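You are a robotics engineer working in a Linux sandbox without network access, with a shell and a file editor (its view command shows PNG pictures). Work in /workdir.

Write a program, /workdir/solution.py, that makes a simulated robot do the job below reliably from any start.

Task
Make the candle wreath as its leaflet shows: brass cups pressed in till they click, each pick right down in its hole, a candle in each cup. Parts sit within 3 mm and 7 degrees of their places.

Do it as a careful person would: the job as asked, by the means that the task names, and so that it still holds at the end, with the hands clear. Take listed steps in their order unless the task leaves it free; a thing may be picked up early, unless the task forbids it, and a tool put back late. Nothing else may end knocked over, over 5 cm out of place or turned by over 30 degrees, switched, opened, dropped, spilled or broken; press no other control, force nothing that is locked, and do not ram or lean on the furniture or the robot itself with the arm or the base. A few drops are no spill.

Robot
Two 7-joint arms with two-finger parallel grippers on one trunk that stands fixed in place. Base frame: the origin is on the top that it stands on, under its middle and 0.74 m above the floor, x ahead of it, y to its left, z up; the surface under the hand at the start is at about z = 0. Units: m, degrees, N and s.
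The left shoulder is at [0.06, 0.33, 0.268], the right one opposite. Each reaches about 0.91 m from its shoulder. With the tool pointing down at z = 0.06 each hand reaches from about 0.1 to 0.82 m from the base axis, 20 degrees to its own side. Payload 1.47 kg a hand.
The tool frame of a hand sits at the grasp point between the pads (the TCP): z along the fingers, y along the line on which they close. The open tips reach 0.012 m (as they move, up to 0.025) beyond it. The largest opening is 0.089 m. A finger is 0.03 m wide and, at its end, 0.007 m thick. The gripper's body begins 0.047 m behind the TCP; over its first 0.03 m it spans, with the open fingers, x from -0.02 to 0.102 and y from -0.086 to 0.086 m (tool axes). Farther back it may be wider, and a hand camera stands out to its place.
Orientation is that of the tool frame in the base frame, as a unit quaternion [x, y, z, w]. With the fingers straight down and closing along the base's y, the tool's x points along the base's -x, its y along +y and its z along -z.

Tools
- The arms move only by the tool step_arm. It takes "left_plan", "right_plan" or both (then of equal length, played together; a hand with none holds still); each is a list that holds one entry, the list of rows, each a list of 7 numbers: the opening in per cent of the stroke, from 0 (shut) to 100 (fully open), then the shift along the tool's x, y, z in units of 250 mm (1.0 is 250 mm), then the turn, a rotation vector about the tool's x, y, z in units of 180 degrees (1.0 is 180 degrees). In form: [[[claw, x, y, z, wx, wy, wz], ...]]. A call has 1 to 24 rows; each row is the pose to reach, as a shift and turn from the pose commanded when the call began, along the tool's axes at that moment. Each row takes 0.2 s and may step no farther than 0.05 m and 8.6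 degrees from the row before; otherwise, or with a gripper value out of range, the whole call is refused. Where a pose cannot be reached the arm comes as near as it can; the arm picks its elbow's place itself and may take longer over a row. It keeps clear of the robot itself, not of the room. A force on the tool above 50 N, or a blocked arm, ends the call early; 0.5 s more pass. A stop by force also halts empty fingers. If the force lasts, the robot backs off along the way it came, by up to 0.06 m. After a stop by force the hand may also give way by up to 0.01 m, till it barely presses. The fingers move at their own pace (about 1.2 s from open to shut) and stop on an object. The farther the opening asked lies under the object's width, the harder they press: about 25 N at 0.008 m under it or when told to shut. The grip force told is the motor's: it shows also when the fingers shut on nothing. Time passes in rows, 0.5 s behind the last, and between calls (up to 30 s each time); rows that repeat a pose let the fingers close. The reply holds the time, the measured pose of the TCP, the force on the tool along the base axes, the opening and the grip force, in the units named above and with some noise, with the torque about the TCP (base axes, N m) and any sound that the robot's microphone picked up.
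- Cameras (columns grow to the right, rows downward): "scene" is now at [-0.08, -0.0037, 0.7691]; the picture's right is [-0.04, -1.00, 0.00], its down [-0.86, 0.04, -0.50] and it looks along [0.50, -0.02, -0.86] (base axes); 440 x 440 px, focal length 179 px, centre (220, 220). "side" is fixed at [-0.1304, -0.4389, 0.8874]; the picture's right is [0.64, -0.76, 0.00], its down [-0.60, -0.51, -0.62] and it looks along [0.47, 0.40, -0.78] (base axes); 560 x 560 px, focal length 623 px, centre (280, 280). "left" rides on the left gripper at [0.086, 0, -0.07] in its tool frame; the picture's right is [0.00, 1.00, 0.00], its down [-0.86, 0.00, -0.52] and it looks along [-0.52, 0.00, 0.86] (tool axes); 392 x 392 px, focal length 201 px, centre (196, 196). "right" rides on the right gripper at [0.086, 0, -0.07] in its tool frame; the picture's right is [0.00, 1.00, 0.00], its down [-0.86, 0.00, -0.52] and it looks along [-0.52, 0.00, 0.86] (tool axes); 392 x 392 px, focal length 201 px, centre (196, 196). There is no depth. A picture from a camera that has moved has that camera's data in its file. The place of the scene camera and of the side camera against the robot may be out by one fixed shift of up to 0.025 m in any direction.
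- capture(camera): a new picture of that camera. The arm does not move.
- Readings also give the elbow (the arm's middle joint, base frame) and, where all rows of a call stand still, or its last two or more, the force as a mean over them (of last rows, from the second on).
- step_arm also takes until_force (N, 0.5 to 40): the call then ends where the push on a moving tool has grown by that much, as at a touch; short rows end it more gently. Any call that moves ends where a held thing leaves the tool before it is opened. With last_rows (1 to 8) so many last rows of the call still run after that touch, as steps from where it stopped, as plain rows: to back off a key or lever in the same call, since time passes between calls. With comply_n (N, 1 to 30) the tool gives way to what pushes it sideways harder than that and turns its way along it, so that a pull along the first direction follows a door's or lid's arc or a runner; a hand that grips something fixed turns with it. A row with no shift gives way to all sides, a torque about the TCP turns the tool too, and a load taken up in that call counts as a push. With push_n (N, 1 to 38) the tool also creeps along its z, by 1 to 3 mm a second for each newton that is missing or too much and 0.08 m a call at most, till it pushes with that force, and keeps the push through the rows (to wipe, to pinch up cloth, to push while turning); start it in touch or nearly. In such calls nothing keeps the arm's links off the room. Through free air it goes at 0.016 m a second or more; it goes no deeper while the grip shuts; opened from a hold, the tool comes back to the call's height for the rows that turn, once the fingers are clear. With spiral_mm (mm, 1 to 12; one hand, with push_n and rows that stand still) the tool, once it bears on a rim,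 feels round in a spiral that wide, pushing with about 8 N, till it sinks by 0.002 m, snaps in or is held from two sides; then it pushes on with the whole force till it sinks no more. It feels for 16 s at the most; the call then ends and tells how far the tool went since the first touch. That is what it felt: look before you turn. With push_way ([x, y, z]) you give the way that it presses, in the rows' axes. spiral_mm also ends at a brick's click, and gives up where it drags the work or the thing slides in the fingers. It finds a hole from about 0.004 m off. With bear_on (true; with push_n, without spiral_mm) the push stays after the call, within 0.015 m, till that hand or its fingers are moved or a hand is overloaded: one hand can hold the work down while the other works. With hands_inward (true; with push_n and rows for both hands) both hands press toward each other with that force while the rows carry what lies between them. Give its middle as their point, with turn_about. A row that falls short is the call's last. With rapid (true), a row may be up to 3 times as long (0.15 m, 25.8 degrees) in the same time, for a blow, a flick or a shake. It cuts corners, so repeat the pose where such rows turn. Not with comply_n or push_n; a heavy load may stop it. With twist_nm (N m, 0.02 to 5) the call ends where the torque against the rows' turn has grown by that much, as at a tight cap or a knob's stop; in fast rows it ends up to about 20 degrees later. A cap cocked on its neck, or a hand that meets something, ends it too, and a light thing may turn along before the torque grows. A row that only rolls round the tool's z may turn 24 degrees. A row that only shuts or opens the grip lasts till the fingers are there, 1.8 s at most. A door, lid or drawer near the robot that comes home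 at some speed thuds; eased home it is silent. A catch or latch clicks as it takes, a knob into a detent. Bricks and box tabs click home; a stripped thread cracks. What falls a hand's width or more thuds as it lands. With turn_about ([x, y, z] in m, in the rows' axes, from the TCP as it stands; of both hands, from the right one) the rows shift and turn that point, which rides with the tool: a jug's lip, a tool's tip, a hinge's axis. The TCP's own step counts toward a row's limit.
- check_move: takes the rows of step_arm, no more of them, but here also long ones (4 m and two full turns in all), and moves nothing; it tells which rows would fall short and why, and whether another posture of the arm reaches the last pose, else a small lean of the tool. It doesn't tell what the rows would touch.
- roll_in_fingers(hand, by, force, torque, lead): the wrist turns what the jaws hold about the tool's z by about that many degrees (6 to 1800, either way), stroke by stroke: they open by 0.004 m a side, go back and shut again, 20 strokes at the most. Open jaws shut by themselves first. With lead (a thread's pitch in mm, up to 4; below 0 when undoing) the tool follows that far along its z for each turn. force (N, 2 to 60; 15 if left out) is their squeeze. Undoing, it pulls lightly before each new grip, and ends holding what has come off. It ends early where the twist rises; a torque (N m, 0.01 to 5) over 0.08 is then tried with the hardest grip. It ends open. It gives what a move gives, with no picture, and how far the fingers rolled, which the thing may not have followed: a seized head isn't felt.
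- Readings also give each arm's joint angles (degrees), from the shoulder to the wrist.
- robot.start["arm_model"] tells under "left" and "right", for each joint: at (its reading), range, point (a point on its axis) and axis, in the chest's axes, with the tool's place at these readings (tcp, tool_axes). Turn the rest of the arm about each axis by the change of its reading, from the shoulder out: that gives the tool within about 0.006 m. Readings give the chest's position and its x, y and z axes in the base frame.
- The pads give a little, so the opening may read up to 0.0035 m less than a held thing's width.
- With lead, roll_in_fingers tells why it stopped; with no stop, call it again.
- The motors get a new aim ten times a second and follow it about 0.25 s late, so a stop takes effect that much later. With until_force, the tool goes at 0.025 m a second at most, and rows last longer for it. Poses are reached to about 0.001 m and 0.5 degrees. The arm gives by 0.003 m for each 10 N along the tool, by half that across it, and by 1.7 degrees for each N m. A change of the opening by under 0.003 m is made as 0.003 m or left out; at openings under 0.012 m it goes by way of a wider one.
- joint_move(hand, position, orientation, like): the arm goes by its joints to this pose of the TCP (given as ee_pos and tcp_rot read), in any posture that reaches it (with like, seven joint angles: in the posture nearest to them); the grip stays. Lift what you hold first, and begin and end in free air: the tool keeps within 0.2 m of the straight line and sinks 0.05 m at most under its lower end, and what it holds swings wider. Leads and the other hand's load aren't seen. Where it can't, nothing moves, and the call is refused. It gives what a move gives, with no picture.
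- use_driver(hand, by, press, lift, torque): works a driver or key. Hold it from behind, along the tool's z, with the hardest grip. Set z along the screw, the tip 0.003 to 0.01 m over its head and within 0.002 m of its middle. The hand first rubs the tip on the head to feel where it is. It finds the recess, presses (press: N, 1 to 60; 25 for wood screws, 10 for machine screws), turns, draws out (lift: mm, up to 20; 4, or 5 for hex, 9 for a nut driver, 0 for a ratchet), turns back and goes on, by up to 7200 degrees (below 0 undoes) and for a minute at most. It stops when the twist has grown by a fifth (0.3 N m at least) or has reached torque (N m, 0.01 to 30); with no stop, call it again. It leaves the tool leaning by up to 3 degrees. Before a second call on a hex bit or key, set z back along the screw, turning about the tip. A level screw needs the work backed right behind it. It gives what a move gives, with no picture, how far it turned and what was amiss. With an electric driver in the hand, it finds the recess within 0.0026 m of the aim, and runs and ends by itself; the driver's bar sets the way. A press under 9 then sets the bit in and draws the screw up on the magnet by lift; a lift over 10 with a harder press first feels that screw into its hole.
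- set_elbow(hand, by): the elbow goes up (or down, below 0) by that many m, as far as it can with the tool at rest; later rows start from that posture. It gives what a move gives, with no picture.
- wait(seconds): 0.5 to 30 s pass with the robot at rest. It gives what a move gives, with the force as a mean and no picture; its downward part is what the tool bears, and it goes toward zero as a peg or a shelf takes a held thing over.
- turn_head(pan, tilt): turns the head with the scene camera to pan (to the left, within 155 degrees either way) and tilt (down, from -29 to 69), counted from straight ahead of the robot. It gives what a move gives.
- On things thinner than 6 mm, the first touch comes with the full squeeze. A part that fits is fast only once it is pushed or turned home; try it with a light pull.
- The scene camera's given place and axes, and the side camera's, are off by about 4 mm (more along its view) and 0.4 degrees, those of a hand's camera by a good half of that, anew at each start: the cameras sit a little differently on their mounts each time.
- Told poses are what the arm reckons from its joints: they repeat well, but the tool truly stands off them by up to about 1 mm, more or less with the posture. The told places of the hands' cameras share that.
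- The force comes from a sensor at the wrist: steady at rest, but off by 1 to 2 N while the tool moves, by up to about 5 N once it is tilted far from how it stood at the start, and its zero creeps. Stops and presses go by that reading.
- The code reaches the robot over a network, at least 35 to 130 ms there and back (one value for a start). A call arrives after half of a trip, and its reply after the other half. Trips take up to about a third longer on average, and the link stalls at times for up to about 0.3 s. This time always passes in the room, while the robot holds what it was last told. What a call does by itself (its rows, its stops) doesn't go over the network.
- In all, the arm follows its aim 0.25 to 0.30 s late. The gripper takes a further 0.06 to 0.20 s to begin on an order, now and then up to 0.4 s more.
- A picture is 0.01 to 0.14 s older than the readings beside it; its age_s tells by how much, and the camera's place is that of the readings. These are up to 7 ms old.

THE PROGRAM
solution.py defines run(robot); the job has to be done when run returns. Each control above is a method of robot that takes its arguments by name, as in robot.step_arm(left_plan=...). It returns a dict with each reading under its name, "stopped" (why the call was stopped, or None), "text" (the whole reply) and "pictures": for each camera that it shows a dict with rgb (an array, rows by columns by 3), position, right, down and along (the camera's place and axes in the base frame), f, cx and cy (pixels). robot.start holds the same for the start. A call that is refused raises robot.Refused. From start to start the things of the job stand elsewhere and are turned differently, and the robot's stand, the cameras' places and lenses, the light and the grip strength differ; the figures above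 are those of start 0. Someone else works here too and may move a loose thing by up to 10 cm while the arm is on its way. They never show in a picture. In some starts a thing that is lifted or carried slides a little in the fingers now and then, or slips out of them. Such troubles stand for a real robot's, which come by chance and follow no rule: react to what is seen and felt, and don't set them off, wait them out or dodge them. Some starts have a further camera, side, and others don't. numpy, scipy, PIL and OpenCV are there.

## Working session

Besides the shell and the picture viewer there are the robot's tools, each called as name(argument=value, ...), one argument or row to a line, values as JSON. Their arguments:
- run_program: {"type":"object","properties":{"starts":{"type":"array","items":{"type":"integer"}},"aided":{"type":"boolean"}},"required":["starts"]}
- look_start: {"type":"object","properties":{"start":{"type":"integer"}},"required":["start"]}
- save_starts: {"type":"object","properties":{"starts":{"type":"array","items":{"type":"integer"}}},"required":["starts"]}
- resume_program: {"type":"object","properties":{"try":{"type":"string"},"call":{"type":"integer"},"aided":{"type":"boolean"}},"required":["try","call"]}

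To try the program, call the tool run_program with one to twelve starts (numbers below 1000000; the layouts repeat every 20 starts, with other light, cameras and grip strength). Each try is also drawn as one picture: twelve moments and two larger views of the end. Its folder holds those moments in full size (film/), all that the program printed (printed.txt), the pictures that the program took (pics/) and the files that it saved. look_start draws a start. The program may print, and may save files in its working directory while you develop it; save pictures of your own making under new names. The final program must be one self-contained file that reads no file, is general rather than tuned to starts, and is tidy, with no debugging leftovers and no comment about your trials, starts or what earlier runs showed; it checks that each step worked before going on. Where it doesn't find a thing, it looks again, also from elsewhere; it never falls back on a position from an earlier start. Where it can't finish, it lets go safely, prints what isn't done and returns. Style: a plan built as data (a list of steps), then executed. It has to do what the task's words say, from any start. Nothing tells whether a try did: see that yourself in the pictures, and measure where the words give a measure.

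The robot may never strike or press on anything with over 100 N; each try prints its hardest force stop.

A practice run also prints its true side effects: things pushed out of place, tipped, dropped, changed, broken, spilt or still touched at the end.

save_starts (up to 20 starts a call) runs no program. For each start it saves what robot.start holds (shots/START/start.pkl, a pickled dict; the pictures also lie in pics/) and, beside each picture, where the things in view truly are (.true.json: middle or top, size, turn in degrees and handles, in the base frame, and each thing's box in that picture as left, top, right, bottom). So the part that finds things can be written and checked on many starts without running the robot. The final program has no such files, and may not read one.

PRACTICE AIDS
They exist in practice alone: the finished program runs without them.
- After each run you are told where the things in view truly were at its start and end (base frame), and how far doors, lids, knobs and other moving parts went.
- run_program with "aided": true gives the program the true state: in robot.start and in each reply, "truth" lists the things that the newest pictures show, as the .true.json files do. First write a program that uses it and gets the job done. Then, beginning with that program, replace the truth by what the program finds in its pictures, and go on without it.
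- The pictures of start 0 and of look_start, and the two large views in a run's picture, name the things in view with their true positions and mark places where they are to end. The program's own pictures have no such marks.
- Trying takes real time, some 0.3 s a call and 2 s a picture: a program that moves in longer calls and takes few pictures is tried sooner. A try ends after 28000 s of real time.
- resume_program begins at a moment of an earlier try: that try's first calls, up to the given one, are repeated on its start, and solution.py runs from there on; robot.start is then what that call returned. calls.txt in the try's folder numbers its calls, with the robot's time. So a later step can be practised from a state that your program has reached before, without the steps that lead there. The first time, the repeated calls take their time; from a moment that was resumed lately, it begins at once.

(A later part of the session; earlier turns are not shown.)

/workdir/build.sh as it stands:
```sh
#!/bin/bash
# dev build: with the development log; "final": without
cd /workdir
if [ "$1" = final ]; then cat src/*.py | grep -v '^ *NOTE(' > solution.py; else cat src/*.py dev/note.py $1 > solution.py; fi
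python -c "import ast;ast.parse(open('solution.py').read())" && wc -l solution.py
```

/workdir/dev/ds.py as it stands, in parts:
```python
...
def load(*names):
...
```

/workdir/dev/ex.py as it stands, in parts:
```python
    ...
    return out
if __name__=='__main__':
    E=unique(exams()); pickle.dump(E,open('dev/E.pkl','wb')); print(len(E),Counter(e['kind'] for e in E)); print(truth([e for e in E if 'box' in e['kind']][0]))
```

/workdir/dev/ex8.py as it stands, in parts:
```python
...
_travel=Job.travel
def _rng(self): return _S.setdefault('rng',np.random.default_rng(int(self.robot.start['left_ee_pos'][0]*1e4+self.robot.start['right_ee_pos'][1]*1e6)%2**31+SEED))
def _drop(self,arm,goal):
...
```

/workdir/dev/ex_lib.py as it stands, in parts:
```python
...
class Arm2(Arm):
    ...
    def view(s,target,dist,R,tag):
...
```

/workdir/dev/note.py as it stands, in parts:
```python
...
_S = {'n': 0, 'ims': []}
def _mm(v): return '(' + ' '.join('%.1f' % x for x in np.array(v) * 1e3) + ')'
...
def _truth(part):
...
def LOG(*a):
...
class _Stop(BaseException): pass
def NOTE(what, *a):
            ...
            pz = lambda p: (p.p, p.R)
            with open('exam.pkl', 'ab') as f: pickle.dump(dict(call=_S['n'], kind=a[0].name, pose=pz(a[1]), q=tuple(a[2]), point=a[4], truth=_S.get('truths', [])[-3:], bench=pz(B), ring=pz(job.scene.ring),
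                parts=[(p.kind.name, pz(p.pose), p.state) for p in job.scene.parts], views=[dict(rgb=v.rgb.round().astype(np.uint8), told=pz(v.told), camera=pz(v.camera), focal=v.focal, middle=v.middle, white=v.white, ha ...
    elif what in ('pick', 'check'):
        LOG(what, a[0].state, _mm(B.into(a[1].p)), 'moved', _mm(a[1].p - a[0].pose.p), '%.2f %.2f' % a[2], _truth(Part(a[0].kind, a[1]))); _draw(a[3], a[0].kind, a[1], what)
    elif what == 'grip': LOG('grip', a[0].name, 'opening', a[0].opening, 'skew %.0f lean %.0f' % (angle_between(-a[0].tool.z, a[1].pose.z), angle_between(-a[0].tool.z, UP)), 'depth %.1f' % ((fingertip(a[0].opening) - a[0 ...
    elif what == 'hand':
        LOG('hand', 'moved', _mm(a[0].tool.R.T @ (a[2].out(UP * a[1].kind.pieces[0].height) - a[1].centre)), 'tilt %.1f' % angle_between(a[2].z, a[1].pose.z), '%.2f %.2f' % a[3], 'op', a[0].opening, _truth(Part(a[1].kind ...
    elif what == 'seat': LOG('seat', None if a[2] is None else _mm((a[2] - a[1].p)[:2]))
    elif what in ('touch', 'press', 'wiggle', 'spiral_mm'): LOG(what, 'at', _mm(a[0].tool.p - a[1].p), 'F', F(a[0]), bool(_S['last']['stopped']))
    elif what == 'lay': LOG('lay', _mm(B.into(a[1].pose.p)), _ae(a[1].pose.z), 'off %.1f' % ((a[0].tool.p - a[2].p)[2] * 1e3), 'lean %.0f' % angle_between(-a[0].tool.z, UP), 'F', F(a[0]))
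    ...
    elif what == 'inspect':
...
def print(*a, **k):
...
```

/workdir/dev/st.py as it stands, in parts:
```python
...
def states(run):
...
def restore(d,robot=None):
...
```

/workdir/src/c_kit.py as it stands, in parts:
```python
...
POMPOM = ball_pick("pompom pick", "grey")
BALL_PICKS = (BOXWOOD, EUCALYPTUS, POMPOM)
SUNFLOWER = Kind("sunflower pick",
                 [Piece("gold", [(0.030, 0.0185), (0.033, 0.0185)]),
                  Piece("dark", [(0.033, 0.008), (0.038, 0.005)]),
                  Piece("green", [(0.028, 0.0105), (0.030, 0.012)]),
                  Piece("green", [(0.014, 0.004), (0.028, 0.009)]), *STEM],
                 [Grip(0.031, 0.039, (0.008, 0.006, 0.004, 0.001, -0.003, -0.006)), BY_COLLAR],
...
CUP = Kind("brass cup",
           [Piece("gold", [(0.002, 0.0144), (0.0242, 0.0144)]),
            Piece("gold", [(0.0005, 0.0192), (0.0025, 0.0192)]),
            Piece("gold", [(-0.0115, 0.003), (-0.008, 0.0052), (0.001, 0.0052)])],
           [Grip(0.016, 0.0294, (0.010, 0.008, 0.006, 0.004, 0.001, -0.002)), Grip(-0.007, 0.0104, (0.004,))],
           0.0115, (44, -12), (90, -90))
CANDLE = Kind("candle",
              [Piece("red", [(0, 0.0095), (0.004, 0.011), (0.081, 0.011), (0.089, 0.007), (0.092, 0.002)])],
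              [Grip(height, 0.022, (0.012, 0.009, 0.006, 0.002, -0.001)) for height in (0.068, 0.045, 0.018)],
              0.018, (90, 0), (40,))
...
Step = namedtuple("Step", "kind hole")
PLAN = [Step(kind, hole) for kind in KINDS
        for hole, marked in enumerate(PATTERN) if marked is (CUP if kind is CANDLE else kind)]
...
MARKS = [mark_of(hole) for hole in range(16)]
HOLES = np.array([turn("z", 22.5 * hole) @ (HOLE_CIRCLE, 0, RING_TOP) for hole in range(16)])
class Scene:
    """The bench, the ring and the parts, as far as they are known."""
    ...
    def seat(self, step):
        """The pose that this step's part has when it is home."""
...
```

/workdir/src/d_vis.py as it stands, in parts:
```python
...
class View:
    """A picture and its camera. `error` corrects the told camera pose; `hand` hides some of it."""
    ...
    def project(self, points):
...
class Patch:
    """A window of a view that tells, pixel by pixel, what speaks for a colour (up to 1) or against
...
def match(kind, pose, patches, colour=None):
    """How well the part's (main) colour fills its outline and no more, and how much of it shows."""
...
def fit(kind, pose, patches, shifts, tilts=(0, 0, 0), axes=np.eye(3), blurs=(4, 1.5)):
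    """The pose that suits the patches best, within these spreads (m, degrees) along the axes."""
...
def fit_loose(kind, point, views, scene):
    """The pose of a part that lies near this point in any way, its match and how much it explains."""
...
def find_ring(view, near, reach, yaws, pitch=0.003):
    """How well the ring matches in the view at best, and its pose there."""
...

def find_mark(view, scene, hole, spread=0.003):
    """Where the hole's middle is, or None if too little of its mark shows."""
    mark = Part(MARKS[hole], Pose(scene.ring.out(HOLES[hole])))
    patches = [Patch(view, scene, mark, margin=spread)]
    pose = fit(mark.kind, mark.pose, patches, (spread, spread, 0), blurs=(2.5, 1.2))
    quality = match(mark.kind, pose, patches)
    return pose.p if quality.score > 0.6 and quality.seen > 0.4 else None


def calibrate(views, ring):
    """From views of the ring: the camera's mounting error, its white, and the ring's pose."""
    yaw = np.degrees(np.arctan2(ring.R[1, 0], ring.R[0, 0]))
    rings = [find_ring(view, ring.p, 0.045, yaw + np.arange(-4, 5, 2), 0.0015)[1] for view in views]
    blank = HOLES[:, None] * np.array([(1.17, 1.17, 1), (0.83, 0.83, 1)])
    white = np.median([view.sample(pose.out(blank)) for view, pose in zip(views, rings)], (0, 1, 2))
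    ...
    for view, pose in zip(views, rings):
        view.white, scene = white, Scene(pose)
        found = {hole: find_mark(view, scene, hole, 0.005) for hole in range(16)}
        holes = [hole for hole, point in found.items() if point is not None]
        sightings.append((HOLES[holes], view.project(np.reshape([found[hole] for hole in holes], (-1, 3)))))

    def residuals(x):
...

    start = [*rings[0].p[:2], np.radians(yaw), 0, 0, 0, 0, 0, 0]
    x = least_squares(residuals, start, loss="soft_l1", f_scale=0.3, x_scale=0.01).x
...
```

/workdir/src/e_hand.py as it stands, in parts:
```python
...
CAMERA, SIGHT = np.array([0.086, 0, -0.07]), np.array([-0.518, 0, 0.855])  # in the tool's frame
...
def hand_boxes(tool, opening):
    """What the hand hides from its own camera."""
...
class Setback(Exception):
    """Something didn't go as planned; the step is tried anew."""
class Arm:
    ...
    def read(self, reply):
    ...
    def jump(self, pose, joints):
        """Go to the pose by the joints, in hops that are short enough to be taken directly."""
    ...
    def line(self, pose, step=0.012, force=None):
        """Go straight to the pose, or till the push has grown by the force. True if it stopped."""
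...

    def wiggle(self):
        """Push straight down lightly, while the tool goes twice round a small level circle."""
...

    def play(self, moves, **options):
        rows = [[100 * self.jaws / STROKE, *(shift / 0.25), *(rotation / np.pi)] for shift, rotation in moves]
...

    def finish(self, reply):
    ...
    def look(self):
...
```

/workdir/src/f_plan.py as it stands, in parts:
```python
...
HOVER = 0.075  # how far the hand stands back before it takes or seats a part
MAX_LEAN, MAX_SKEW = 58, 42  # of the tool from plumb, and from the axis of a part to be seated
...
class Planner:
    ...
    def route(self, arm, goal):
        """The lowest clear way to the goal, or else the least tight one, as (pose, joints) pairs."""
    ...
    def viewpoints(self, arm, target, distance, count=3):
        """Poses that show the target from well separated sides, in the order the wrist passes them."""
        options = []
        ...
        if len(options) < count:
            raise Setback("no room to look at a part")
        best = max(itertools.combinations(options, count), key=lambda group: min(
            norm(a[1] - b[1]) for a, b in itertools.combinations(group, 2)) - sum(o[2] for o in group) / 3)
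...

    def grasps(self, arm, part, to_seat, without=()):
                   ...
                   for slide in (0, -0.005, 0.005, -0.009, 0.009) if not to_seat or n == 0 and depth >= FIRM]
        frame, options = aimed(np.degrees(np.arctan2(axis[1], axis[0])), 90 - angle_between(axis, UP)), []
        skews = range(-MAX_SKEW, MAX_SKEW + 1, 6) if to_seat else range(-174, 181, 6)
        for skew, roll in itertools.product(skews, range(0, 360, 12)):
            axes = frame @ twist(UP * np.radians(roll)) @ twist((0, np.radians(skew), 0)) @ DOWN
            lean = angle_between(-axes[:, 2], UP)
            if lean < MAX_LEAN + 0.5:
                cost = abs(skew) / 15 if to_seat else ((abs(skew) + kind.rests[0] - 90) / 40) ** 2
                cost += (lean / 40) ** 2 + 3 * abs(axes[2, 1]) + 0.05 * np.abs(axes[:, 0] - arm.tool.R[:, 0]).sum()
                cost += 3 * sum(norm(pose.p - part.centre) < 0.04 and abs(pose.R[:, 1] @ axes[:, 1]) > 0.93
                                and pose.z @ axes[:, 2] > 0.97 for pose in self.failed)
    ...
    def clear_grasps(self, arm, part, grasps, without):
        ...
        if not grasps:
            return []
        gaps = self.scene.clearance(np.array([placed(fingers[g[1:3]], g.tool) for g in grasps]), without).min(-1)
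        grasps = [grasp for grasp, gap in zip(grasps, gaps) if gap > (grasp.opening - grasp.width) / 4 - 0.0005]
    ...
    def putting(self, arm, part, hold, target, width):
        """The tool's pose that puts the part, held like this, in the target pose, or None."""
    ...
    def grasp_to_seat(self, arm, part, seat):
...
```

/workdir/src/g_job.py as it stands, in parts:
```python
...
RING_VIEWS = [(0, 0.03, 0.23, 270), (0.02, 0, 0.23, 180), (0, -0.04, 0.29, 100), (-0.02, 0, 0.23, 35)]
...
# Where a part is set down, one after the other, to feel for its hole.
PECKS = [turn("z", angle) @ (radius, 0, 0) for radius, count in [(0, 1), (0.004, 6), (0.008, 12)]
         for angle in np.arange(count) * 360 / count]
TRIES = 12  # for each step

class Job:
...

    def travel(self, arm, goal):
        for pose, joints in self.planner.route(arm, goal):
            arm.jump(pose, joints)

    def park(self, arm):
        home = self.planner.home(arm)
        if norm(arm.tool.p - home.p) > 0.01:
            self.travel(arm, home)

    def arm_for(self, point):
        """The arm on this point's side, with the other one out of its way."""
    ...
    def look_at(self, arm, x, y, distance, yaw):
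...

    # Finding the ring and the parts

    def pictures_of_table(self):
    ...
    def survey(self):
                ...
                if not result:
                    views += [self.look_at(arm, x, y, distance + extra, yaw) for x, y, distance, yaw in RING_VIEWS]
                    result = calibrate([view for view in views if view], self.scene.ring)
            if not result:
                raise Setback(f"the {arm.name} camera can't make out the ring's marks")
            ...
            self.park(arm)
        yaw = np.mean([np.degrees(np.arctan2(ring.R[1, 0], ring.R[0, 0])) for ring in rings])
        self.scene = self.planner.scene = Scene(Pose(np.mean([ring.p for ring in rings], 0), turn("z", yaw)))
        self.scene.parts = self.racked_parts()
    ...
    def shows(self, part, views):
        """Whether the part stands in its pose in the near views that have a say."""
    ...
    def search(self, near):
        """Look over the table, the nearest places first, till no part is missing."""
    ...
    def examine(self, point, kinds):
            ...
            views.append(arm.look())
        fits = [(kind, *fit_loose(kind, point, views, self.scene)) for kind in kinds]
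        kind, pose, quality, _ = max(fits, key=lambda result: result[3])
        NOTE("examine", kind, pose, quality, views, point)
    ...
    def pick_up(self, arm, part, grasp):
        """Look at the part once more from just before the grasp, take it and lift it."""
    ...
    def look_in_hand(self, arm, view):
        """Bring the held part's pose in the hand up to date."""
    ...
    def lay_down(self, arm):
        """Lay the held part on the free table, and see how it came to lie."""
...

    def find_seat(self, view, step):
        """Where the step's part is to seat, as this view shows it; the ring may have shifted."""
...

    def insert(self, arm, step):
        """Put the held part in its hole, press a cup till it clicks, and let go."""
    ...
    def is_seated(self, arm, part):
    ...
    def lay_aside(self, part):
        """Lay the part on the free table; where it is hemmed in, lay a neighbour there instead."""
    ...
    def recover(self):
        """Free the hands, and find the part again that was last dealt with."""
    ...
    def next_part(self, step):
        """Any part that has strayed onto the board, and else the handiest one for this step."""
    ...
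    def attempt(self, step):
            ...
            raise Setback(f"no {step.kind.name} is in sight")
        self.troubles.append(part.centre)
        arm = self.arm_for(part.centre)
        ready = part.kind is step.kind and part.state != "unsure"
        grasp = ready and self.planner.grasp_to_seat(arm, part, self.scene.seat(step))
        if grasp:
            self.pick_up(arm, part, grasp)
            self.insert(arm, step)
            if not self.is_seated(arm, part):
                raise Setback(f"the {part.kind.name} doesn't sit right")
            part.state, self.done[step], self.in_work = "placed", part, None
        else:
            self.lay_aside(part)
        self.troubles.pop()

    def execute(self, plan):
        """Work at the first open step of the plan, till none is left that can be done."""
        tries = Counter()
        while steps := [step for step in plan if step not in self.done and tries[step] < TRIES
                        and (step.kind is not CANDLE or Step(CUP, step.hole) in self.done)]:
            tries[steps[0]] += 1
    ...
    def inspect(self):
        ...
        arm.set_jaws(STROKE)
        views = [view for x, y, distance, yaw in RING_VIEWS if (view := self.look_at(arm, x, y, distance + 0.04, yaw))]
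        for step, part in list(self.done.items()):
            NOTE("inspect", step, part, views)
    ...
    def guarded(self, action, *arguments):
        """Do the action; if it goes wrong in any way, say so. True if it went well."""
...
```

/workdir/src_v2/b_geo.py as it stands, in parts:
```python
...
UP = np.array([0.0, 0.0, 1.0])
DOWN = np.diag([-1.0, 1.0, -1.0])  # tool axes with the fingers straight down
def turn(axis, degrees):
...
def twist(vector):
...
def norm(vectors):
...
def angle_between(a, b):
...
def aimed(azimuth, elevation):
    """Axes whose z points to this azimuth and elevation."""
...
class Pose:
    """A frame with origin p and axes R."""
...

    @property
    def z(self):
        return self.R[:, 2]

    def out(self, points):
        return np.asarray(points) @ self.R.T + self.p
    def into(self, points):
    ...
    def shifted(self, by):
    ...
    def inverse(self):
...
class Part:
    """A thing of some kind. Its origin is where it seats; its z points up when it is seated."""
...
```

```bash
cd /workdir; rm -rf src_v3; cp -r src src_v3; ls runs/013_start22/pics | head -8; ls runs/013_start22/pics | wc -l; cat runs/013_start22/pics/$(ls runs/013_start22/pics | grep json | sed -n 20p) | head -c 900; echo; grep -n "seat" runs/013_start22/log.txt | head -5; python - <<'E'
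import re
def sub(f,a,b,n=1):
    s=open(f).read(); assert s.count(a)>=1,(f,a); open(f,'w').write(s.replace(a,b) if n==0 else s.replace(a,b,n))
sub('src/d_vis.py','''def find_mark(view, scene, hole, spread=0.003):
    """Where the hole's middle is, or None if too little of its mark shows."""
    mark = Part(MARKS[hole], Pose(scene.ring.out(HOLES[hole])))
    patches = [Patch(view, scene, mark, margin=spread)]
    pose = fit(mark.kind, mark.pose, patches, (spread, spread, 0), blurs=(2.5, 1.2))
    quality = match(mark.kind, pose, patches)
    return pose.p if quality.score > 0.6 and quality.seen > 0.4 else None
''','''def find_holes(view, scene, seated, spread=0.004):
    """The holes that show by their marks, or by the parts seated in them, and where they are."""
    found = {}
    for hole, mark in enumerate(MARKS):
        part = seated.get(hole) or Part(mark, Pose(scene.ring.out(HOLES[hole])))
        patches = [Patch(view, scene, part, margin=spread)]
        pose = fit(part.kind, part.pose, patches, (spread, spread, 0), blurs=(2.5, 1.2))
        quality = match(part.kind, pose, patches)
        if quality.score > 0.6 and quality.seen > 0.4:
            found[hole] = pose.p
    return list(found), np.reshape(list(found.values()), (-1, 3))


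def refit_ring(view, scene, seated, hole):
    """The ring's pose as the view shows it, truest at this hole; None if too little of it shows."""
    holes, points = find_holes(view, scene, seated)
    if len(holes) < 3:
        return None
    spreads = 0.0003 + 0.008 * norm(HOLES[holes] - HOLES[hole])[:, None]

    def moved(x):
        return scene.ring @ Pose((x[0], x[1], 0), twist(UP * x[2]))

    def residuals(x):
        return np.append((moved(x).out(HOLES[holes]) - points)[:, :2] / spreads, x[2] / 0.03)

    return moved(least_squares(residuals, np.zeros(3), loss="soft_l1", x_scale=0.01).x)
''')
sub('src/d_vis.py','''        view.white, scene = white, Scene(pose)
        found = {hole: find_mark(view, scene, hole, 0.005) for hole in range(16)}
        holes = [hole for hole, point in found.items() if point is not None]
        sightings.append((HOLES[holes], view.project(np.reshape([found[hole] for hole in holes], (-1, 3)))))
''','''        view.white = white
        holes, points = find_holes(view, Scene(pose), {}, 0.005)
        sightings.append((HOLES[holes], view.project(points)))
''')
E
```

```text
000_left.json
000_left.png
000_right.json
000_right.png
000_scene.json
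000_scene.png
000_side.json
000_side.png
340
{"position": [0.3161, -0.4598, 0.1652], "right": [-0.7441, 0.6681, 0.0005], "down": [0.5725, 0.6372, 0.516], "along": [0.3444, 0.3841, -0.8566], "f": 201.1, "cx": 196.0, "cy": 196.0, "age_s": 0.039}
9:[72 122] seat (0.7 0.7)
17:[89 154] seat (0.6 -0.1)
26:[106 187] seat (-0.9 -1.8)
55:[180 334] seat (-1.6 -0.5)
68:[199 376] seat (2.5 1.1)
```

```bash
cd /workdir; export OMP_NUM_THREADS=1; ls runs/013_start22/pics | sed -n '9,30p' | tr '\n' ' '; grep -c capture runs/013_start22/calls.txt; grep -n capture runs/013_start22/calls.txt | head -5; ls runs/013_start22/pics/*.png | wc -l; ls runs/013_start22/pics | tail -2
```

```text
009_left.json 009_left.png 011_left.json 011_left.png 014_left.json 014_left.png 016_left.json 016_left.png 021_right.json 021_right.png 024_right.json 024_right.png 026_right.json 026_right.png 028_right.json 028_right.png 032_left.json 032_left.png 036_left.json 036_left.png 039_right.json 039_right.png 166
7:7 14.2 s capture
9:9 16.8 s capture
11:11 19.0 s capture
13:13 21.2 s capture
17:17 29.4 s capture
170
912_left.json
912_left.png
```

```bash
cd /workdir; export OMP_NUM_THREADS=1; grep capture runs/013_start22/calls.txt | tail -2; grep "check\|inspect" runs/013_start22/log.txt | tail -1 | cut -c1-40; cat > dev/t43.py <<'E'
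from st import *
import glob,re,json,time
from PIL import Image
def views_of(run):
    caps=[int(l.split()[0]) for l in open(f'/workdir/runs/{run}/calls.txt') if 'capture' in l]
    pics=sorted((f for f in glob.glob(f'/workdir/runs/{run}/pics/*.png') if '/000_' not in f),key=lambda f:int(f.split('/')[-1].split('_')[0]))
    assert len(caps)==len(pics),(len(caps),len(pics))
    return dict(zip(caps,pics))
def load_view(f,job,opening):
    arm=job.arms['right' in f.split('/')[-1]]; p=json.load(open(f[:-3]+'json')); p['rgb']=np.array(Image.open(f).convert('RGB'))
    v=View(p,arm.camera_error,arm.white); Rm=np.stack([(0,1,0),np.cross(SIGHT,(0,1,0)),SIGHT],1)
    tool=v.told@Pose(CAMERA,Rm).inverse(); v.hand=hand_boxes(tool,opening); return v,tool,arm
if __name__=='__main__':
  for run in sys.argv[1:]:
    S=[d for d in states(run) if d['tag']=='attempt']; V=views_of(run); L=open(f'/workdir/runs/{run}/log.txt').read().split('\n')
    for i,l in enumerate(L):
        m=re.match(r'\[(\d+) \d+\] pick \w+ \((.*?)\)',l)
        if m: src=np.array(m.group(2).split(),float)/1e3
        m=re.match(r'\[(\d+) \d+\] seat (.*)',l)
        if not m: continue
        n=int(m.group(1)); d=[d for d in S if d['call']<=n][-1]; job=restore(d); step=PLAN[d['step']]; sc=job.scene
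        op=float(re.search(r'op (\S+)',L[i-1]).group(1)); v,tool,arm=load_view(V[n],job,op)
        part=min(sc.parts,key=lambda p:norm(sc.bench.into(p.pose.p)-src)); part.state='held'; seat=sc.seat(step); part.pose=seat.shifted(UP*0.085)
        seated={s.hole:p for s,p in job.done.items() if s.kind is not CANDLE}
        t=time.time(); holes,pts=find_holes(v,sc,seated); ring=refit_ring(v,sc,seated,step.hole); t=(time.time()-t)/2
        out='none'
        if ring:
            res=(ring.out(HOLES[holes])-pts)[:,:2]*1e3
            out='fit (%.1f %.1f) yaw %.2f rms %.1f max %.1f'%(*((ring.out(HOLES[step.hole])-seat.p)[:2]*1e3),np.degrees(np.arcsin((sc.ring.R.T@ring.R)[1,0])),np.sqrt((res**2).sum(1).mean()),norm(res).max())
            if step.hole in holes and len(holes)>3:
                keep=[k for k,h in enumerate(holes) if h!=step.hole]; old=G['find_holes']; G['find_holes']=lambda *a:([holes[k] for k in keep],pts[keep]); r2=refit_ring(v,sc,seated,step.hole); G['find_holes']=old
                out+=' leave-out err %.1f'%(norm((r2.out(HOLES[step.hole])-pts[holes.index(step.hole)])[:2])*1e3)
        print(run[4:],step.kind.name[:5],step.hole,arm.name[0],'old',m.group(2),'n',len(holes),out,'%.1fs'%t,flush=True)
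E
(python dev/t43.py 013_start22 > v/a.txt 2>&1 &  python dev/t43.py 013_start36 > v/b.txt 2>&1; wait); cat v/a.txt v/b.txt
```

```text
847 1586.2 s capture
849 1588.4 s capture
[849 1588] inspect candle 14 0.83/0.91 0
start22 brass 2 l old (0.7 0.7) n 9 fit (0.7 0.7) yaw 0.09 rms 0.1 max 0.2 leave-out err 0.1 0.2s
start22 brass 6 l old (0.6 -0.1) n 9 fit (0.6 0.0) yaw 0.02 rms 0.6 max 1.4 leave-out err 0.2 0.2s
start22 brass 10 r old (-0.9 -1.8) n 9 fit (-1.0 -1.9) yaw -0.10 rms 0.4 max 1.1 leave-out err 0.1 0.2s
start22 brass 14 r old (-1.6 -0.5) n 11 fit (-1.8 -0.6) yaw -0.44 rms 0.7 max 2.1 leave-out err 0.3 0.3s
start22 boxwo 3 l old (2.5 1.1) n 12 fit (2.6 1.1) yaw -0.52 rms 0.8 max 2.5 leave-out err 0.1 0.5s
start22 boxwo 7 l old (-0.7 1.7) n 9 fit (-0.9 1.7) yaw -0.48 rms 0.5 max 1.3 leave-out err 0.2 0.3s
start22 boxwo 11 r old (-2.6 -2.4) n 12 fit (-2.7 -2.4) yaw -0.72 rms 0.7 max 1.2 leave-out err 0.2 0.5s
start22 boxwo 15 r old (0.5 -1.4) n 10 fit (0.4 -1.5) yaw -0.63 rms 0.8 max 1.8 leave-out err 0.7 0.7s
start22 eucal 1 l old (2.6 -2.1) n 8 fit (2.7 -2.2) yaw -1.29 rms 0.8 max 2.2 leave-out err 0.2 0.7s
start22 eucal 5 r old (0.8 2.5) n 12 fit (0.7 2.5) yaw -1.47 rms 0.8 max 1.8 leave-out err 0.5 0.9s
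start22 eucal 9 r old (-4.1 1.4) n 12 fit (-4.1 1.4) yaw -1.45 rms 0.9 max 1.6 leave-out err 0.1 1.0s
start22 eucal 13 l old None n 7 fit (-1.4 -2.1) yaw -1.35 rms 0.5 max 1.1 1.2s
start22 sunfl 0 l old (2.0 -3.9) n 10 fit (2.0 -3.8) yaw -1.30 rms 0.9 max 1.8 leave-out err 0.7 1.4s
start22 sunfl 8 r old None n 9 fit (-0.9 3.2) yaw -1.35 rms 1.0 max 1.7 1.4s
start22 sunfl 8 r old (-1.0 3.8) n 10 fit (-1.1 3.9) yaw -1.42 rms 1.2 max 2.1 leave-out err 0.5 1.3s
start22 pompo 4 r old (3.2 -2.9) n 12 fit (3.3 -3.0) yaw -1.55 rms 1.2 max 3.0 leave-out err 0.3 1.7s
start22 pompo 12 l old None n 8 fit (-4.9 2.5) yaw -1.24 rms 1.0 max 2.1 1.7s
start22 pompo 12 r old None n 8 fit (-5.8 0.8) yaw -1.35 rms 1.6 max 2.9 1.4s
start22 candl 2 l old (0.1 0.4) n 10 fit (0.1 0.4) yaw -1.41 rms 1.0 max 1.8 leave-out err 0.4 1.6s
start22 candl 6 l old (0.3 2.7) n 12 fit (0.2 3.1) yaw -1.29 rms 1.0 max 2.3 leave-out err 1.0 2.2s
start22 candl 10 r old (-4.9 -0.3) n 11 fit (-5.2 -0.2) yaw -1.37 rms 0.9 max 1.6 leave-out err 0.6 1.4s
start22 candl 14 r old (-0.1 -1.4) n 13 fit (-0.3 -2.1) yaw -1.08 rms 1.4 max 2.1 leave-out err 1.9 1.7s
start36 brass 2 l old (0.4 -1.1) n 9 fit (0.5 -1.2) yaw 0.01 rms 0.2 max 0.3 leave-out err 0.1 0.2s
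start36 brass 6 l old (0.2 0.1) n 10 fit (0.2 0.2) yaw 0.00 rms 0.5 max 1.1 leave-out err 0.2 0.2s
start36 brass 10 r old None n 5 fit (-1.1 1.3) yaw 0.13 rms 0.6 max 1.2 0.3s
start36 brass 14 r old (-0.6 1.5) n 11 fit (-0.7 1.5) yaw 0.18 rms 0.7 max 2.0 leave-out err 0.0 0.3s
start36 boxwo 3 l old (0.5 -2.4) n 10 fit (0.5 -2.5) yaw 0.19 rms 0.9 max 2.9 leave-out err 0.2 0.5s
start36 boxwo 7 r old (-0.9 1.9) n 9 fit (-1.0 1.9) yaw 0.19 rms 0.9 max 2.7 leave-out err 0.2 0.3s
start36 boxwo 11 r old (0.5 -0.1) n 10 fit (0.5 0.0) yaw 0.21 rms 0.7 max 1.3 leave-out err 0.3 0.5s
start36 boxwo 15 l old (0.4 -1.3) n 9 fit (0.3 -1.5) yaw 0.23 rms 1.0 max 2.7 leave-out err 0.4 0.4s
start36 eucal 1 l old (-0.0 -0.5) n 12 fit (-0.1 -0.6) yaw 0.19 rms 1.2 max 3.5 leave-out err 0.2 0.8s
start36 eucal 5 r old (-1.0 2.2) n 11 fit (-1.1 2.1) yaw 0.11 rms 1.3 max 3.1 leave-out err 0.3 0.9s
start36 eucal 9 r old (0.9 -0.3) n 9 fit (0.9 -0.3) yaw 0.28 rms 0.6 max 1.3 leave-out err 0.1 0.8s
start36 eucal 13 l old (-0.1 -2.5) n 8 fit (0.1 -2.5) yaw 0.10 rms 1.1 max 2.0 leave-out err 0.5 1.0s
start36 sunfl 0 r old (-0.3 2.7) n 9 fit (-0.5 2.9) yaw 0.24 rms 1.1 max 2.7 leave-out err 0.7 1.4s
start36 sunfl 8 l old (0.7 -1.9) n 9 fit (0.8 -1.9) yaw 0.05 rms 0.5 max 0.8 leave-out err 0.4 1.2s
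start36 sunfl 8 r old None n 8 fit (-0.3 1.6) yaw 0.35 rms 1.1 max 1.9 1.3s
start36 sunfl 8 r old None n 8 fit (0.2 2.8) yaw 0.33 rms 1.5 max 3.0 1.2s
start36 sunfl 8 l old (-0.2 -0.2) n 10 fit (-0.2 -0.2) yaw 0.11 rms 0.5 max 0.8 leave-out err 0.1 1.2s
start36 pompo 4 l old (0.2 0.4) n 10 fit (0.2 0.2) yaw 0.06 rms 1.1 max 3.0 leave-out err 0.6 2.0s
start36 pompo 12 r old (-0.4 1.9) n 9 fit (-0.3 1.9) yaw 0.32 rms 1.2 max 2.9 leave-out err 0.4 1.9s
start36 candl 2 l old (0.5 -1.8) n 10 fit (0.4 -2.0) yaw 0.15 rms 0.9 max 2.4 leave-out err 0.6 1.5s
start36 candl 6 l old (0.4 -0.8) n 10 fit (-0.1 -0.5) yaw 0.30 rms 1.2 max 2.8 leave-out err 1.3 1.8s
start36 candl 10 r old (0.1 1.6) n 9 fit (-0.2 1.9) yaw 0.41 rms 0.9 max 1.9 leave-out err 0.9 1.3s
start36 candl 14 r old (0.2 3.1) n 12 fit (-0.1 1.8) yaw 0.38 rms 2.0 max 3.2 leave-out err 2.1 1.7s
```

```bash
cd /workdir; cat > dev/sub.py <<'E'
def sub(f,a,b):
    f='/workdir/'+f; s=open(f).read(); assert s.count(a)==1,(f,s.count(a),a); open(f,'w').write(s.replace(a,b))
def between(f,a,b,new):
    f='/workdir/'+f; s=open(f).read(); assert s.count(a)==1,(a,s.count(a)); i=s.index(a); j=s.index(b,i); open(f,'w').write(s[:i]+new+s[j:])
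E
cd dev; python - <<'E'
from sub import *
between('src/g_job.py','    def find_seat(self','    def insert(self','''    def move_ring(self, ring):
        self.scene.ring = ring
        for step, part in self.done.items():
            part.pose = self.scene.seat(step)

    def follow_ring(self, view, hole):
        """Bring the ring's pose up to date, as it may have crept. True if the view shows it."""
        seated = {step.hole: part for step, part in self.done.items() if step.kind is not CANDLE}
        ring = refit_ring(view, self.scene, seated, hole)
        NOTE("seat", hole, ring)
        if ring:
            self.move_ring(ring)
        return bool(ring)

    def find_ring_anew(self, arm, hole):
        """Look for the ring round its last place. Gives the views that were taken."""
        last, views = self.scene.ring, self.ring_views(arm, 0.04)
        sightings = [find_ring(view, last.p, 0.12, last.yaw + np.arange(-40, 41, 4)) for view in views]
        for ring in [last] + [ring for _, ring in sorted(sightings, key=lambda sighting: -sighting[0])]:
            self.move_ring(ring)
            if sum(self.follow_ring(view, hole) for view in views) > len(views) / 2:
                return views
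        self.move_ring(last)
        raise Setback("the ring isn't to be seen")

    def line_up(self, arm, step):
        """Bring the held part over its hole, and see how both stand. Gives the tool's pose that seats it."""
        for _ in range(3):
            expected = self.scene.seat(step)
            tool = self.planner.putting(arm, arm.part, arm.hold, expected, arm.width)
            if not tool:
                raise Setback(f"there is no room to seat the {step.kind.name}")
            self.travel(arm, tool.shifted(UP * (HOVER + 0.01)))
            view = arm.look()
            self.look_in_hand(arm, view)
            if not self.follow_ring(view, step.hole):
                self.find_ring_anew(arm, step.hole)
            seat = self.scene.seat(step)
            if norm(seat.p - expected.p) < 0.005:
                upright = Rotation.align_vectors([UP], [arm.part.pose.z])[0].as_matrix() @ arm.tool.R
                tool = Pose(seat.p - upright @ arm.hold.p, upright)
                self.travel(arm, tool.shifted(UP * (HOVER + 0.01)))
                return tool
        raise Setback("the ring doesn't stay in its place")

    def feel_in(self, arm, tool):
        """Lower the held part. Where it meets the rim, wiggle it, and then try beside. True once it is in."""
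        sink, rims = arm.part.kind.sink, []
        for peck in PECKS:
            if not arm.line(tool.shifted(peck + UP * (max(rims + [sink]) + 0.005)), force=6):
                arm.line(tool.shifted(peck - UP * 0.008), 0.0013, force=5)
            NOTE("touch", arm, tool)
            rims.append((arm.tool.p - tool.p)[2])
            if rims[-1] > sink + 0.015:
                return False
            if rims[-1] > 0.3 * sink:
                arm.wiggle()
                NOTE("wiggle", arm, tool)
            height = (arm.tool.p - tool.p)[2]
            if height < 0.65 * sink:
                return True
            if height < rims[0] - 0.004:
                return False  # it gives way in the fingers
            arm.line(arm.aim.shifted(UP * (max(rims + [sink]) + 0.005 - height)))
        return False

''')
sub('src/g_job.py','''    def travel(self, arm, goal):
        for pose, joints in self.planner.route(arm, goal):
            arm.jump(pose, joints)

    def park(self, arm):
        home = self.planner.home(arm)
        if norm(arm.tool.p - home.p) > 0.01:
            self.travel(arm, home)
''','''    def travel(self, arm, goal):
        if norm(arm.tool.p - goal.p) > 0.008 or np.abs(arm.tool.R - goal.R).max() > 0.1:
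            for pose, joints in self.planner.route(arm, goal):
                arm.jump(pose, joints)

    def park(self, arm):
        self.travel(arm, self.planner.home(arm))
''')
sub('src/g_job.py','''    # Finding the ring and the parts
''','''    def ring_views(self, arm, extra):
        views = [self.look_at(arm, x, y, distance + extra, yaw) for x, y, distance, yaw in RING_VIEWS]
        return [view for view in views if view]

    # Finding the ring and the parts
''')
sub('src/g_job.py','''                    views += [self.look_at(arm, x, y, distance + extra, yaw) for x, y, distance, yaw in RING_VIEWS]
                    result = calibrate([view for view in views if view], self.scene.ring)
''','''                    views += self.ring_views(arm, extra)
                    result = calibrate(views, self.scene.ring)
''')
sub('src/g_job.py','''        yaw = np.mean([np.degrees(np.arctan2(ring.R[1, 0], ring.R[0, 0])) for ring in rings])
''','''        yaw = np.mean([ring.yaw for ring in rings])
''')
sub('src/g_job.py','''        views = [view for x, y, distance, yaw in RING_VIEWS if (view := self.look_at(arm, x, y, distance + 0.04, yaw))]
''','''        views = self.find_ring_anew(arm, 4)
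''')
sub('src/g_job.py','''        fits = [(kind, *fit_loose(kind, point, views, self.scene)) for kind in kinds]
''','''        if not views:
            return None
        fits = [(kind, *fit_loose(kind, point, views, self.scene)) for kind in kinds]
''')
sub('src/f_plan.py','''            raise Setback("no room to look at a part")
''','''            return []
''')
sub('src/f_plan.py','''"""Poses that show the target from well separated sides, in the order the wrist passes them."""''','''"""Poses, if any, that show the target from well separated sides, as the wrist passes them."""''')
sub('src/d_vis.py','''    yaw = np.degrees(np.arctan2(ring.R[1, 0], ring.R[0, 0]))
    rings = [find_ring(view, ring.p, 0.045, yaw + np.arange(-4, 5, 2), 0.0015)[1] for view in views]
''','''    rings = [find_ring(view, ring.p, 0.045, ring.yaw + np.arange(-4, 5, 2), 0.0015)[1] for view in views]
''')
sub('src/d_vis.py','np.radians(yaw), 0, 0','np.radians(ring.yaw), 0, 0')
sub('src/b_geo.py','''    def out(self, points):''','''    @property
    def yaw(self):
        return np.degrees(np.arctan2(self.R[1, 0], self.R[0, 0]))

    def out(self, points):''')
between('src/e_hand.py','    def wiggle(self):','    def play(','''    def wiggle(self, force=7):
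        """Push straight down lightly, while the tool goes twice round a small level circle."""
        circle = [turn("z", angle) @ (0.0013, 0, 0) for angle in np.linspace(0, 720, 15)]
        moves = [(shift @ self.aim.R, np.zeros(3)) for shift in [*circle, 0 * UP, 0 * UP]]
        self.finish(self.play(moves, push_n=force, push_way=(-UP @ self.aim.R).tolist()))
        self.aim = self.aim.shifted(UP * (self.tool.p - self.aim.p))

''')
sub('src/g_job.py','''PECKS = [turn("z", angle) @ (radius, 0, 0) for radius, count in [(0, 1), (0.004, 6), (0.008, 12)]
         for angle in np.arange(count) * 360 / count]
''','''PECKS = sorted((0.0034 * np.array([a + b / 2, 0.866 * b, 0]) for a in range(-2, 3) for b in range(-2, 3)
                if abs(a + b) < 3), key=lambda peck: (round(norm(peck) / 0.0034), np.arctan2(*peck[:2])))
''')
sub('src/f_plan.py','''        frame, options = aimed(np.degrees(np.arctan2(axis[1], axis[0])), 90 - angle_between(axis, UP)), []
        skews = range(-MAX_SKEW, MAX_SKEW + 1, 6) if to_seat else range(-174, 181, 6)
        for skew, roll in itertools.product(skews, range(0, 360, 12)):
            axes = frame @ twist(UP * np.radians(roll)) @ twist((0, np.radians(skew), 0)) @ DOWN
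            lean = angle_between(-axes[:, 2], UP)
            if lean < MAX_LEAN + 0.5:
                cost = abs(skew) / 15 if to_seat else ((abs(skew) + kind.rests[0] - 90) / 40) ** 2
                cost += (lean / 40) ** 2 + 3 * abs(axes[2, 1]) + 0.05 * np.abs(axes[:, 0] - arm.tool.R[:, 0]).sum()
''','''        frames, options = [aimed(np.degrees(np.arctan2(axis[1], axis[0])), 90 - angle_between(axis, UP))], []
        if kind in BALL_PICKS and not to_seat:
            frames.append(np.eye(3))  # a ball can be held with its stem any way round
        skews = range(-MAX_SKEW, MAX_SKEW + 1, 6) if to_seat else range(-174, 181, 6)
        for frame, skew, roll in itertools.product(frames, skews, range(0, 360, 12)):
            axes = frame @ twist(UP * np.radians(roll)) @ twist((0, np.radians(skew), 0)) @ DOWN
            lean, skew = angle_between(-axes[:, 2], UP), angle_between(-axes[:, 2], axis)
            if lean < MAX_LEAN + 0.5:
                cost = skew / 15 if to_seat else ((skew + kind.rests[0] - 90) / 40) ** 2
                cost += (lean / 40) ** 2 + 3 * abs(axes[2, 1]) + 3 * abs(axes[:, 1] @ axis)
                cost += 0.05 * np.abs(axes[:, 0] - arm.tool.R[:, 0]).sum()
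''')
between('src/g_job.py','        self.troubles.append(part.centre)','    def execute(','''        self.troubles.append(part.centre)
        seat, ready = self.scene.seat(step), part.kind is step.kind and part.state != "unsure"
        if ready and part.kind is not CUP and part.state == "racked" and norm(part.pose.p - seat.p) < 0.005:
            self.tick_off(step, part)
        elif ready and (grasp := self.planner.grasp_to_seat(arm := self.arm_for(part.centre), part, seat)):
            self.pick_up(arm, part, grasp)
            self.insert(arm, step)
            if not self.is_seated(arm, part):
                raise Setback(f"the {part.kind.name} doesn't sit right")
            self.tick_off(step, part)
        else:
            self.lay_aside(part)
        self.troubles.pop()

    def tick_off(self, step, part):
        part.state, part.pose = "placed", self.scene.seat(step)
        self.done[step], self.in_work = part, None

''')
sub('dev/note.py','''    elif what == 'seat': LOG('seat', None if a[2] is None else _mm((a[2] - a[1].p)[:2]))''','''    elif what == 'seat': LOG('seat', a[1] and _mm((a[1].out(HOLES[a[0]]) - job.scene.ring.out(HOLES[a[0]]))[:2]), a[1] and 'yaw %.2f' % (a[1].yaw - B.yaw))''')
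E
cd ..; export OMP_NUM_THREADS=1; python dev/t41.py; python -c "
import sys; sys.path.insert(0,'dev')
from st import *
print((np.array(PECKS)[:,:2]*1e3).round(1).tolist())"
```

```text
013_start27 boxwood pick unsure [-20.4 158.5  28.6] [-0.89  0.17  0.43] bench [0.38 0.04 0.  ]
    near eucalyptus pick racked [-35. 210.  59.]
    near sunflower pick racked [ 35. 210.  60.]
left skew 86 lean 30 roll 0 w 37 play 4 3.414130687713623
left no parts skew 52 lean 42 roll 0 w 37 play 8
right None 9.53127670288086
right no parts None
013_start34 candle loose [ 166.6 -119.2   18.6] [ 0.    1.   -0.01] bench [0.38 0.04 0.  ]
    near brass cup placed [ 79. -79.  45.]
left None 5.4031982421875
left no parts None
right None 5.11238431930542
right no parts None
013_start37 eucalyptus pick unsure [161.2  36.   27.6] [0.1  0.98 0.2 ] bench [0.38 0.04 0.  ]
    near brass cup placed [80. 80. 45.]
    near eucalyptus pick placed [104.  44.  63.]
left skew 75 lean 6 roll 0 w 37 play 4 5.875359535217285
left no parts skew 75 lean 6 roll 0 w 37 play 4
right None 6.360759019851685
right no parts None
[[0.0, 0.0], [-1.7, -2.9], [-3.4, 0.0], [-1.7, 2.9], [1.7, 2.9], [3.4, 0.0], [1.7, -2.9], [-3.4, -5.9], [-5.1, -2.9], [-6.8, 0.0], [-5.1, 2.9], [-3.4, 5.9], [0.0, 5.9], [3.4, 5.9], [5.1, 2.9], [6.8, 0.0], [5.1, -2.9], [3.4, -5.9], [0.0, -5.9]]
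```

```bash
cd /workdir; cat > dev/ex9.py <<'E'
# experiment: ways to feel for the hole with a skewed grasp
_S['quiet']=True
def _feel(self,arm,tool,V):
    sink,rims=arm.part.kind.sink,[]
    for n,peck in enumerate(PECKS):
        if not arm.line(tool.shifted(peck+UP*(max(rims+[sink])+0.005)),force=6):
            arm.line(tool.shifted(peck-UP*0.008),0.0013,force=5)
        NOTE('touch',arm,tool); rims.append((arm.tool.p-tool.p)[2])
        if rims[-1]>sink+0.015: return False,n
        deeper=n>0 and rims[-1]<rims[-2]-0.001
        f={'A':7,'B':7 if n==0 or deeper else 0,'C':7 if n==0 or deeper else 3.5,'D':7 if deeper else 3.5}[V]
        if rims[-1]>0.3*sink and f: arm.wiggle(f); NOTE('wiggle',arm,tool)
        height=(arm.tool.p-tool.p)[2]
        if 0<f<5 and height<rims[-1]-0.0015 and height>0.3*sink: arm.wiggle(7); NOTE('wiggle',arm,tool)
        height=(arm.tool.p-tool.p)[2]
        if height<0.65*sink: return True,n
        if height<rims[0]-0.004: return False,n
        arm.line(arm.aim.shifted(UP*(max(rims+[sink])+0.005-height)))
    return False,n
def _cycle(self,step,rng,order):
    if self.in_work: self.recover()
    self.in_work=part=self.next_part(step); arm=self.arm_for(part.centre)
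    grasp=part.state=='loose' and part.kind is step.kind and self.planner.grasp_to_seat(arm,part,self.scene.seat(step))
    if not grasp: return self.lay_aside(part)
    self.pick_up(arm,part,grasp)
    for k in range(3):
        V=next(order); tool=self.line_up(arm,step); t0=_truth(part); T=_S['t']
        d=turn('z',rng.uniform(0,360))@(rng.uniform(0.002,0.0055),0,0); ok,n=_feel(self,arm,tool.shifted(d),V)
        arm.look(); LOG('RESULT',V,part.kind.name[:5],k,'d %.1f'%(norm(d)*1e3),'ok',ok,'n',n+1,'time %.0f'%(_S['t']-T),'before',t0,'after',_truth(part))
        if not ok: raise Setback('no hole')
        arm.line(arm.aim.shifted(UP*0.07),0.008)
    self.lay_down(arm); self.in_work=None
def _execute(self,plan):
    seed=int(self.robot.start['left_ee_pos'][0]*1e4+self.robot.start['right_ee_pos'][1]*1e6)%2**31; rng=np.random.default_rng(seed)
    order=itertools.cycle(rng.permutation(list('ABCD')))
    step=Step(SUNFLOWER,8) if seed%3 else Step(POMPOM,12); _S['step']=PLAN.index(step)
    while _S['t']<720: self.guarded(_cycle,self,step,rng,order)
    raise _Stop()
Job.execute=_execute
E
./build.sh dev/ex9.py
```

```text
1594 solution.py
```

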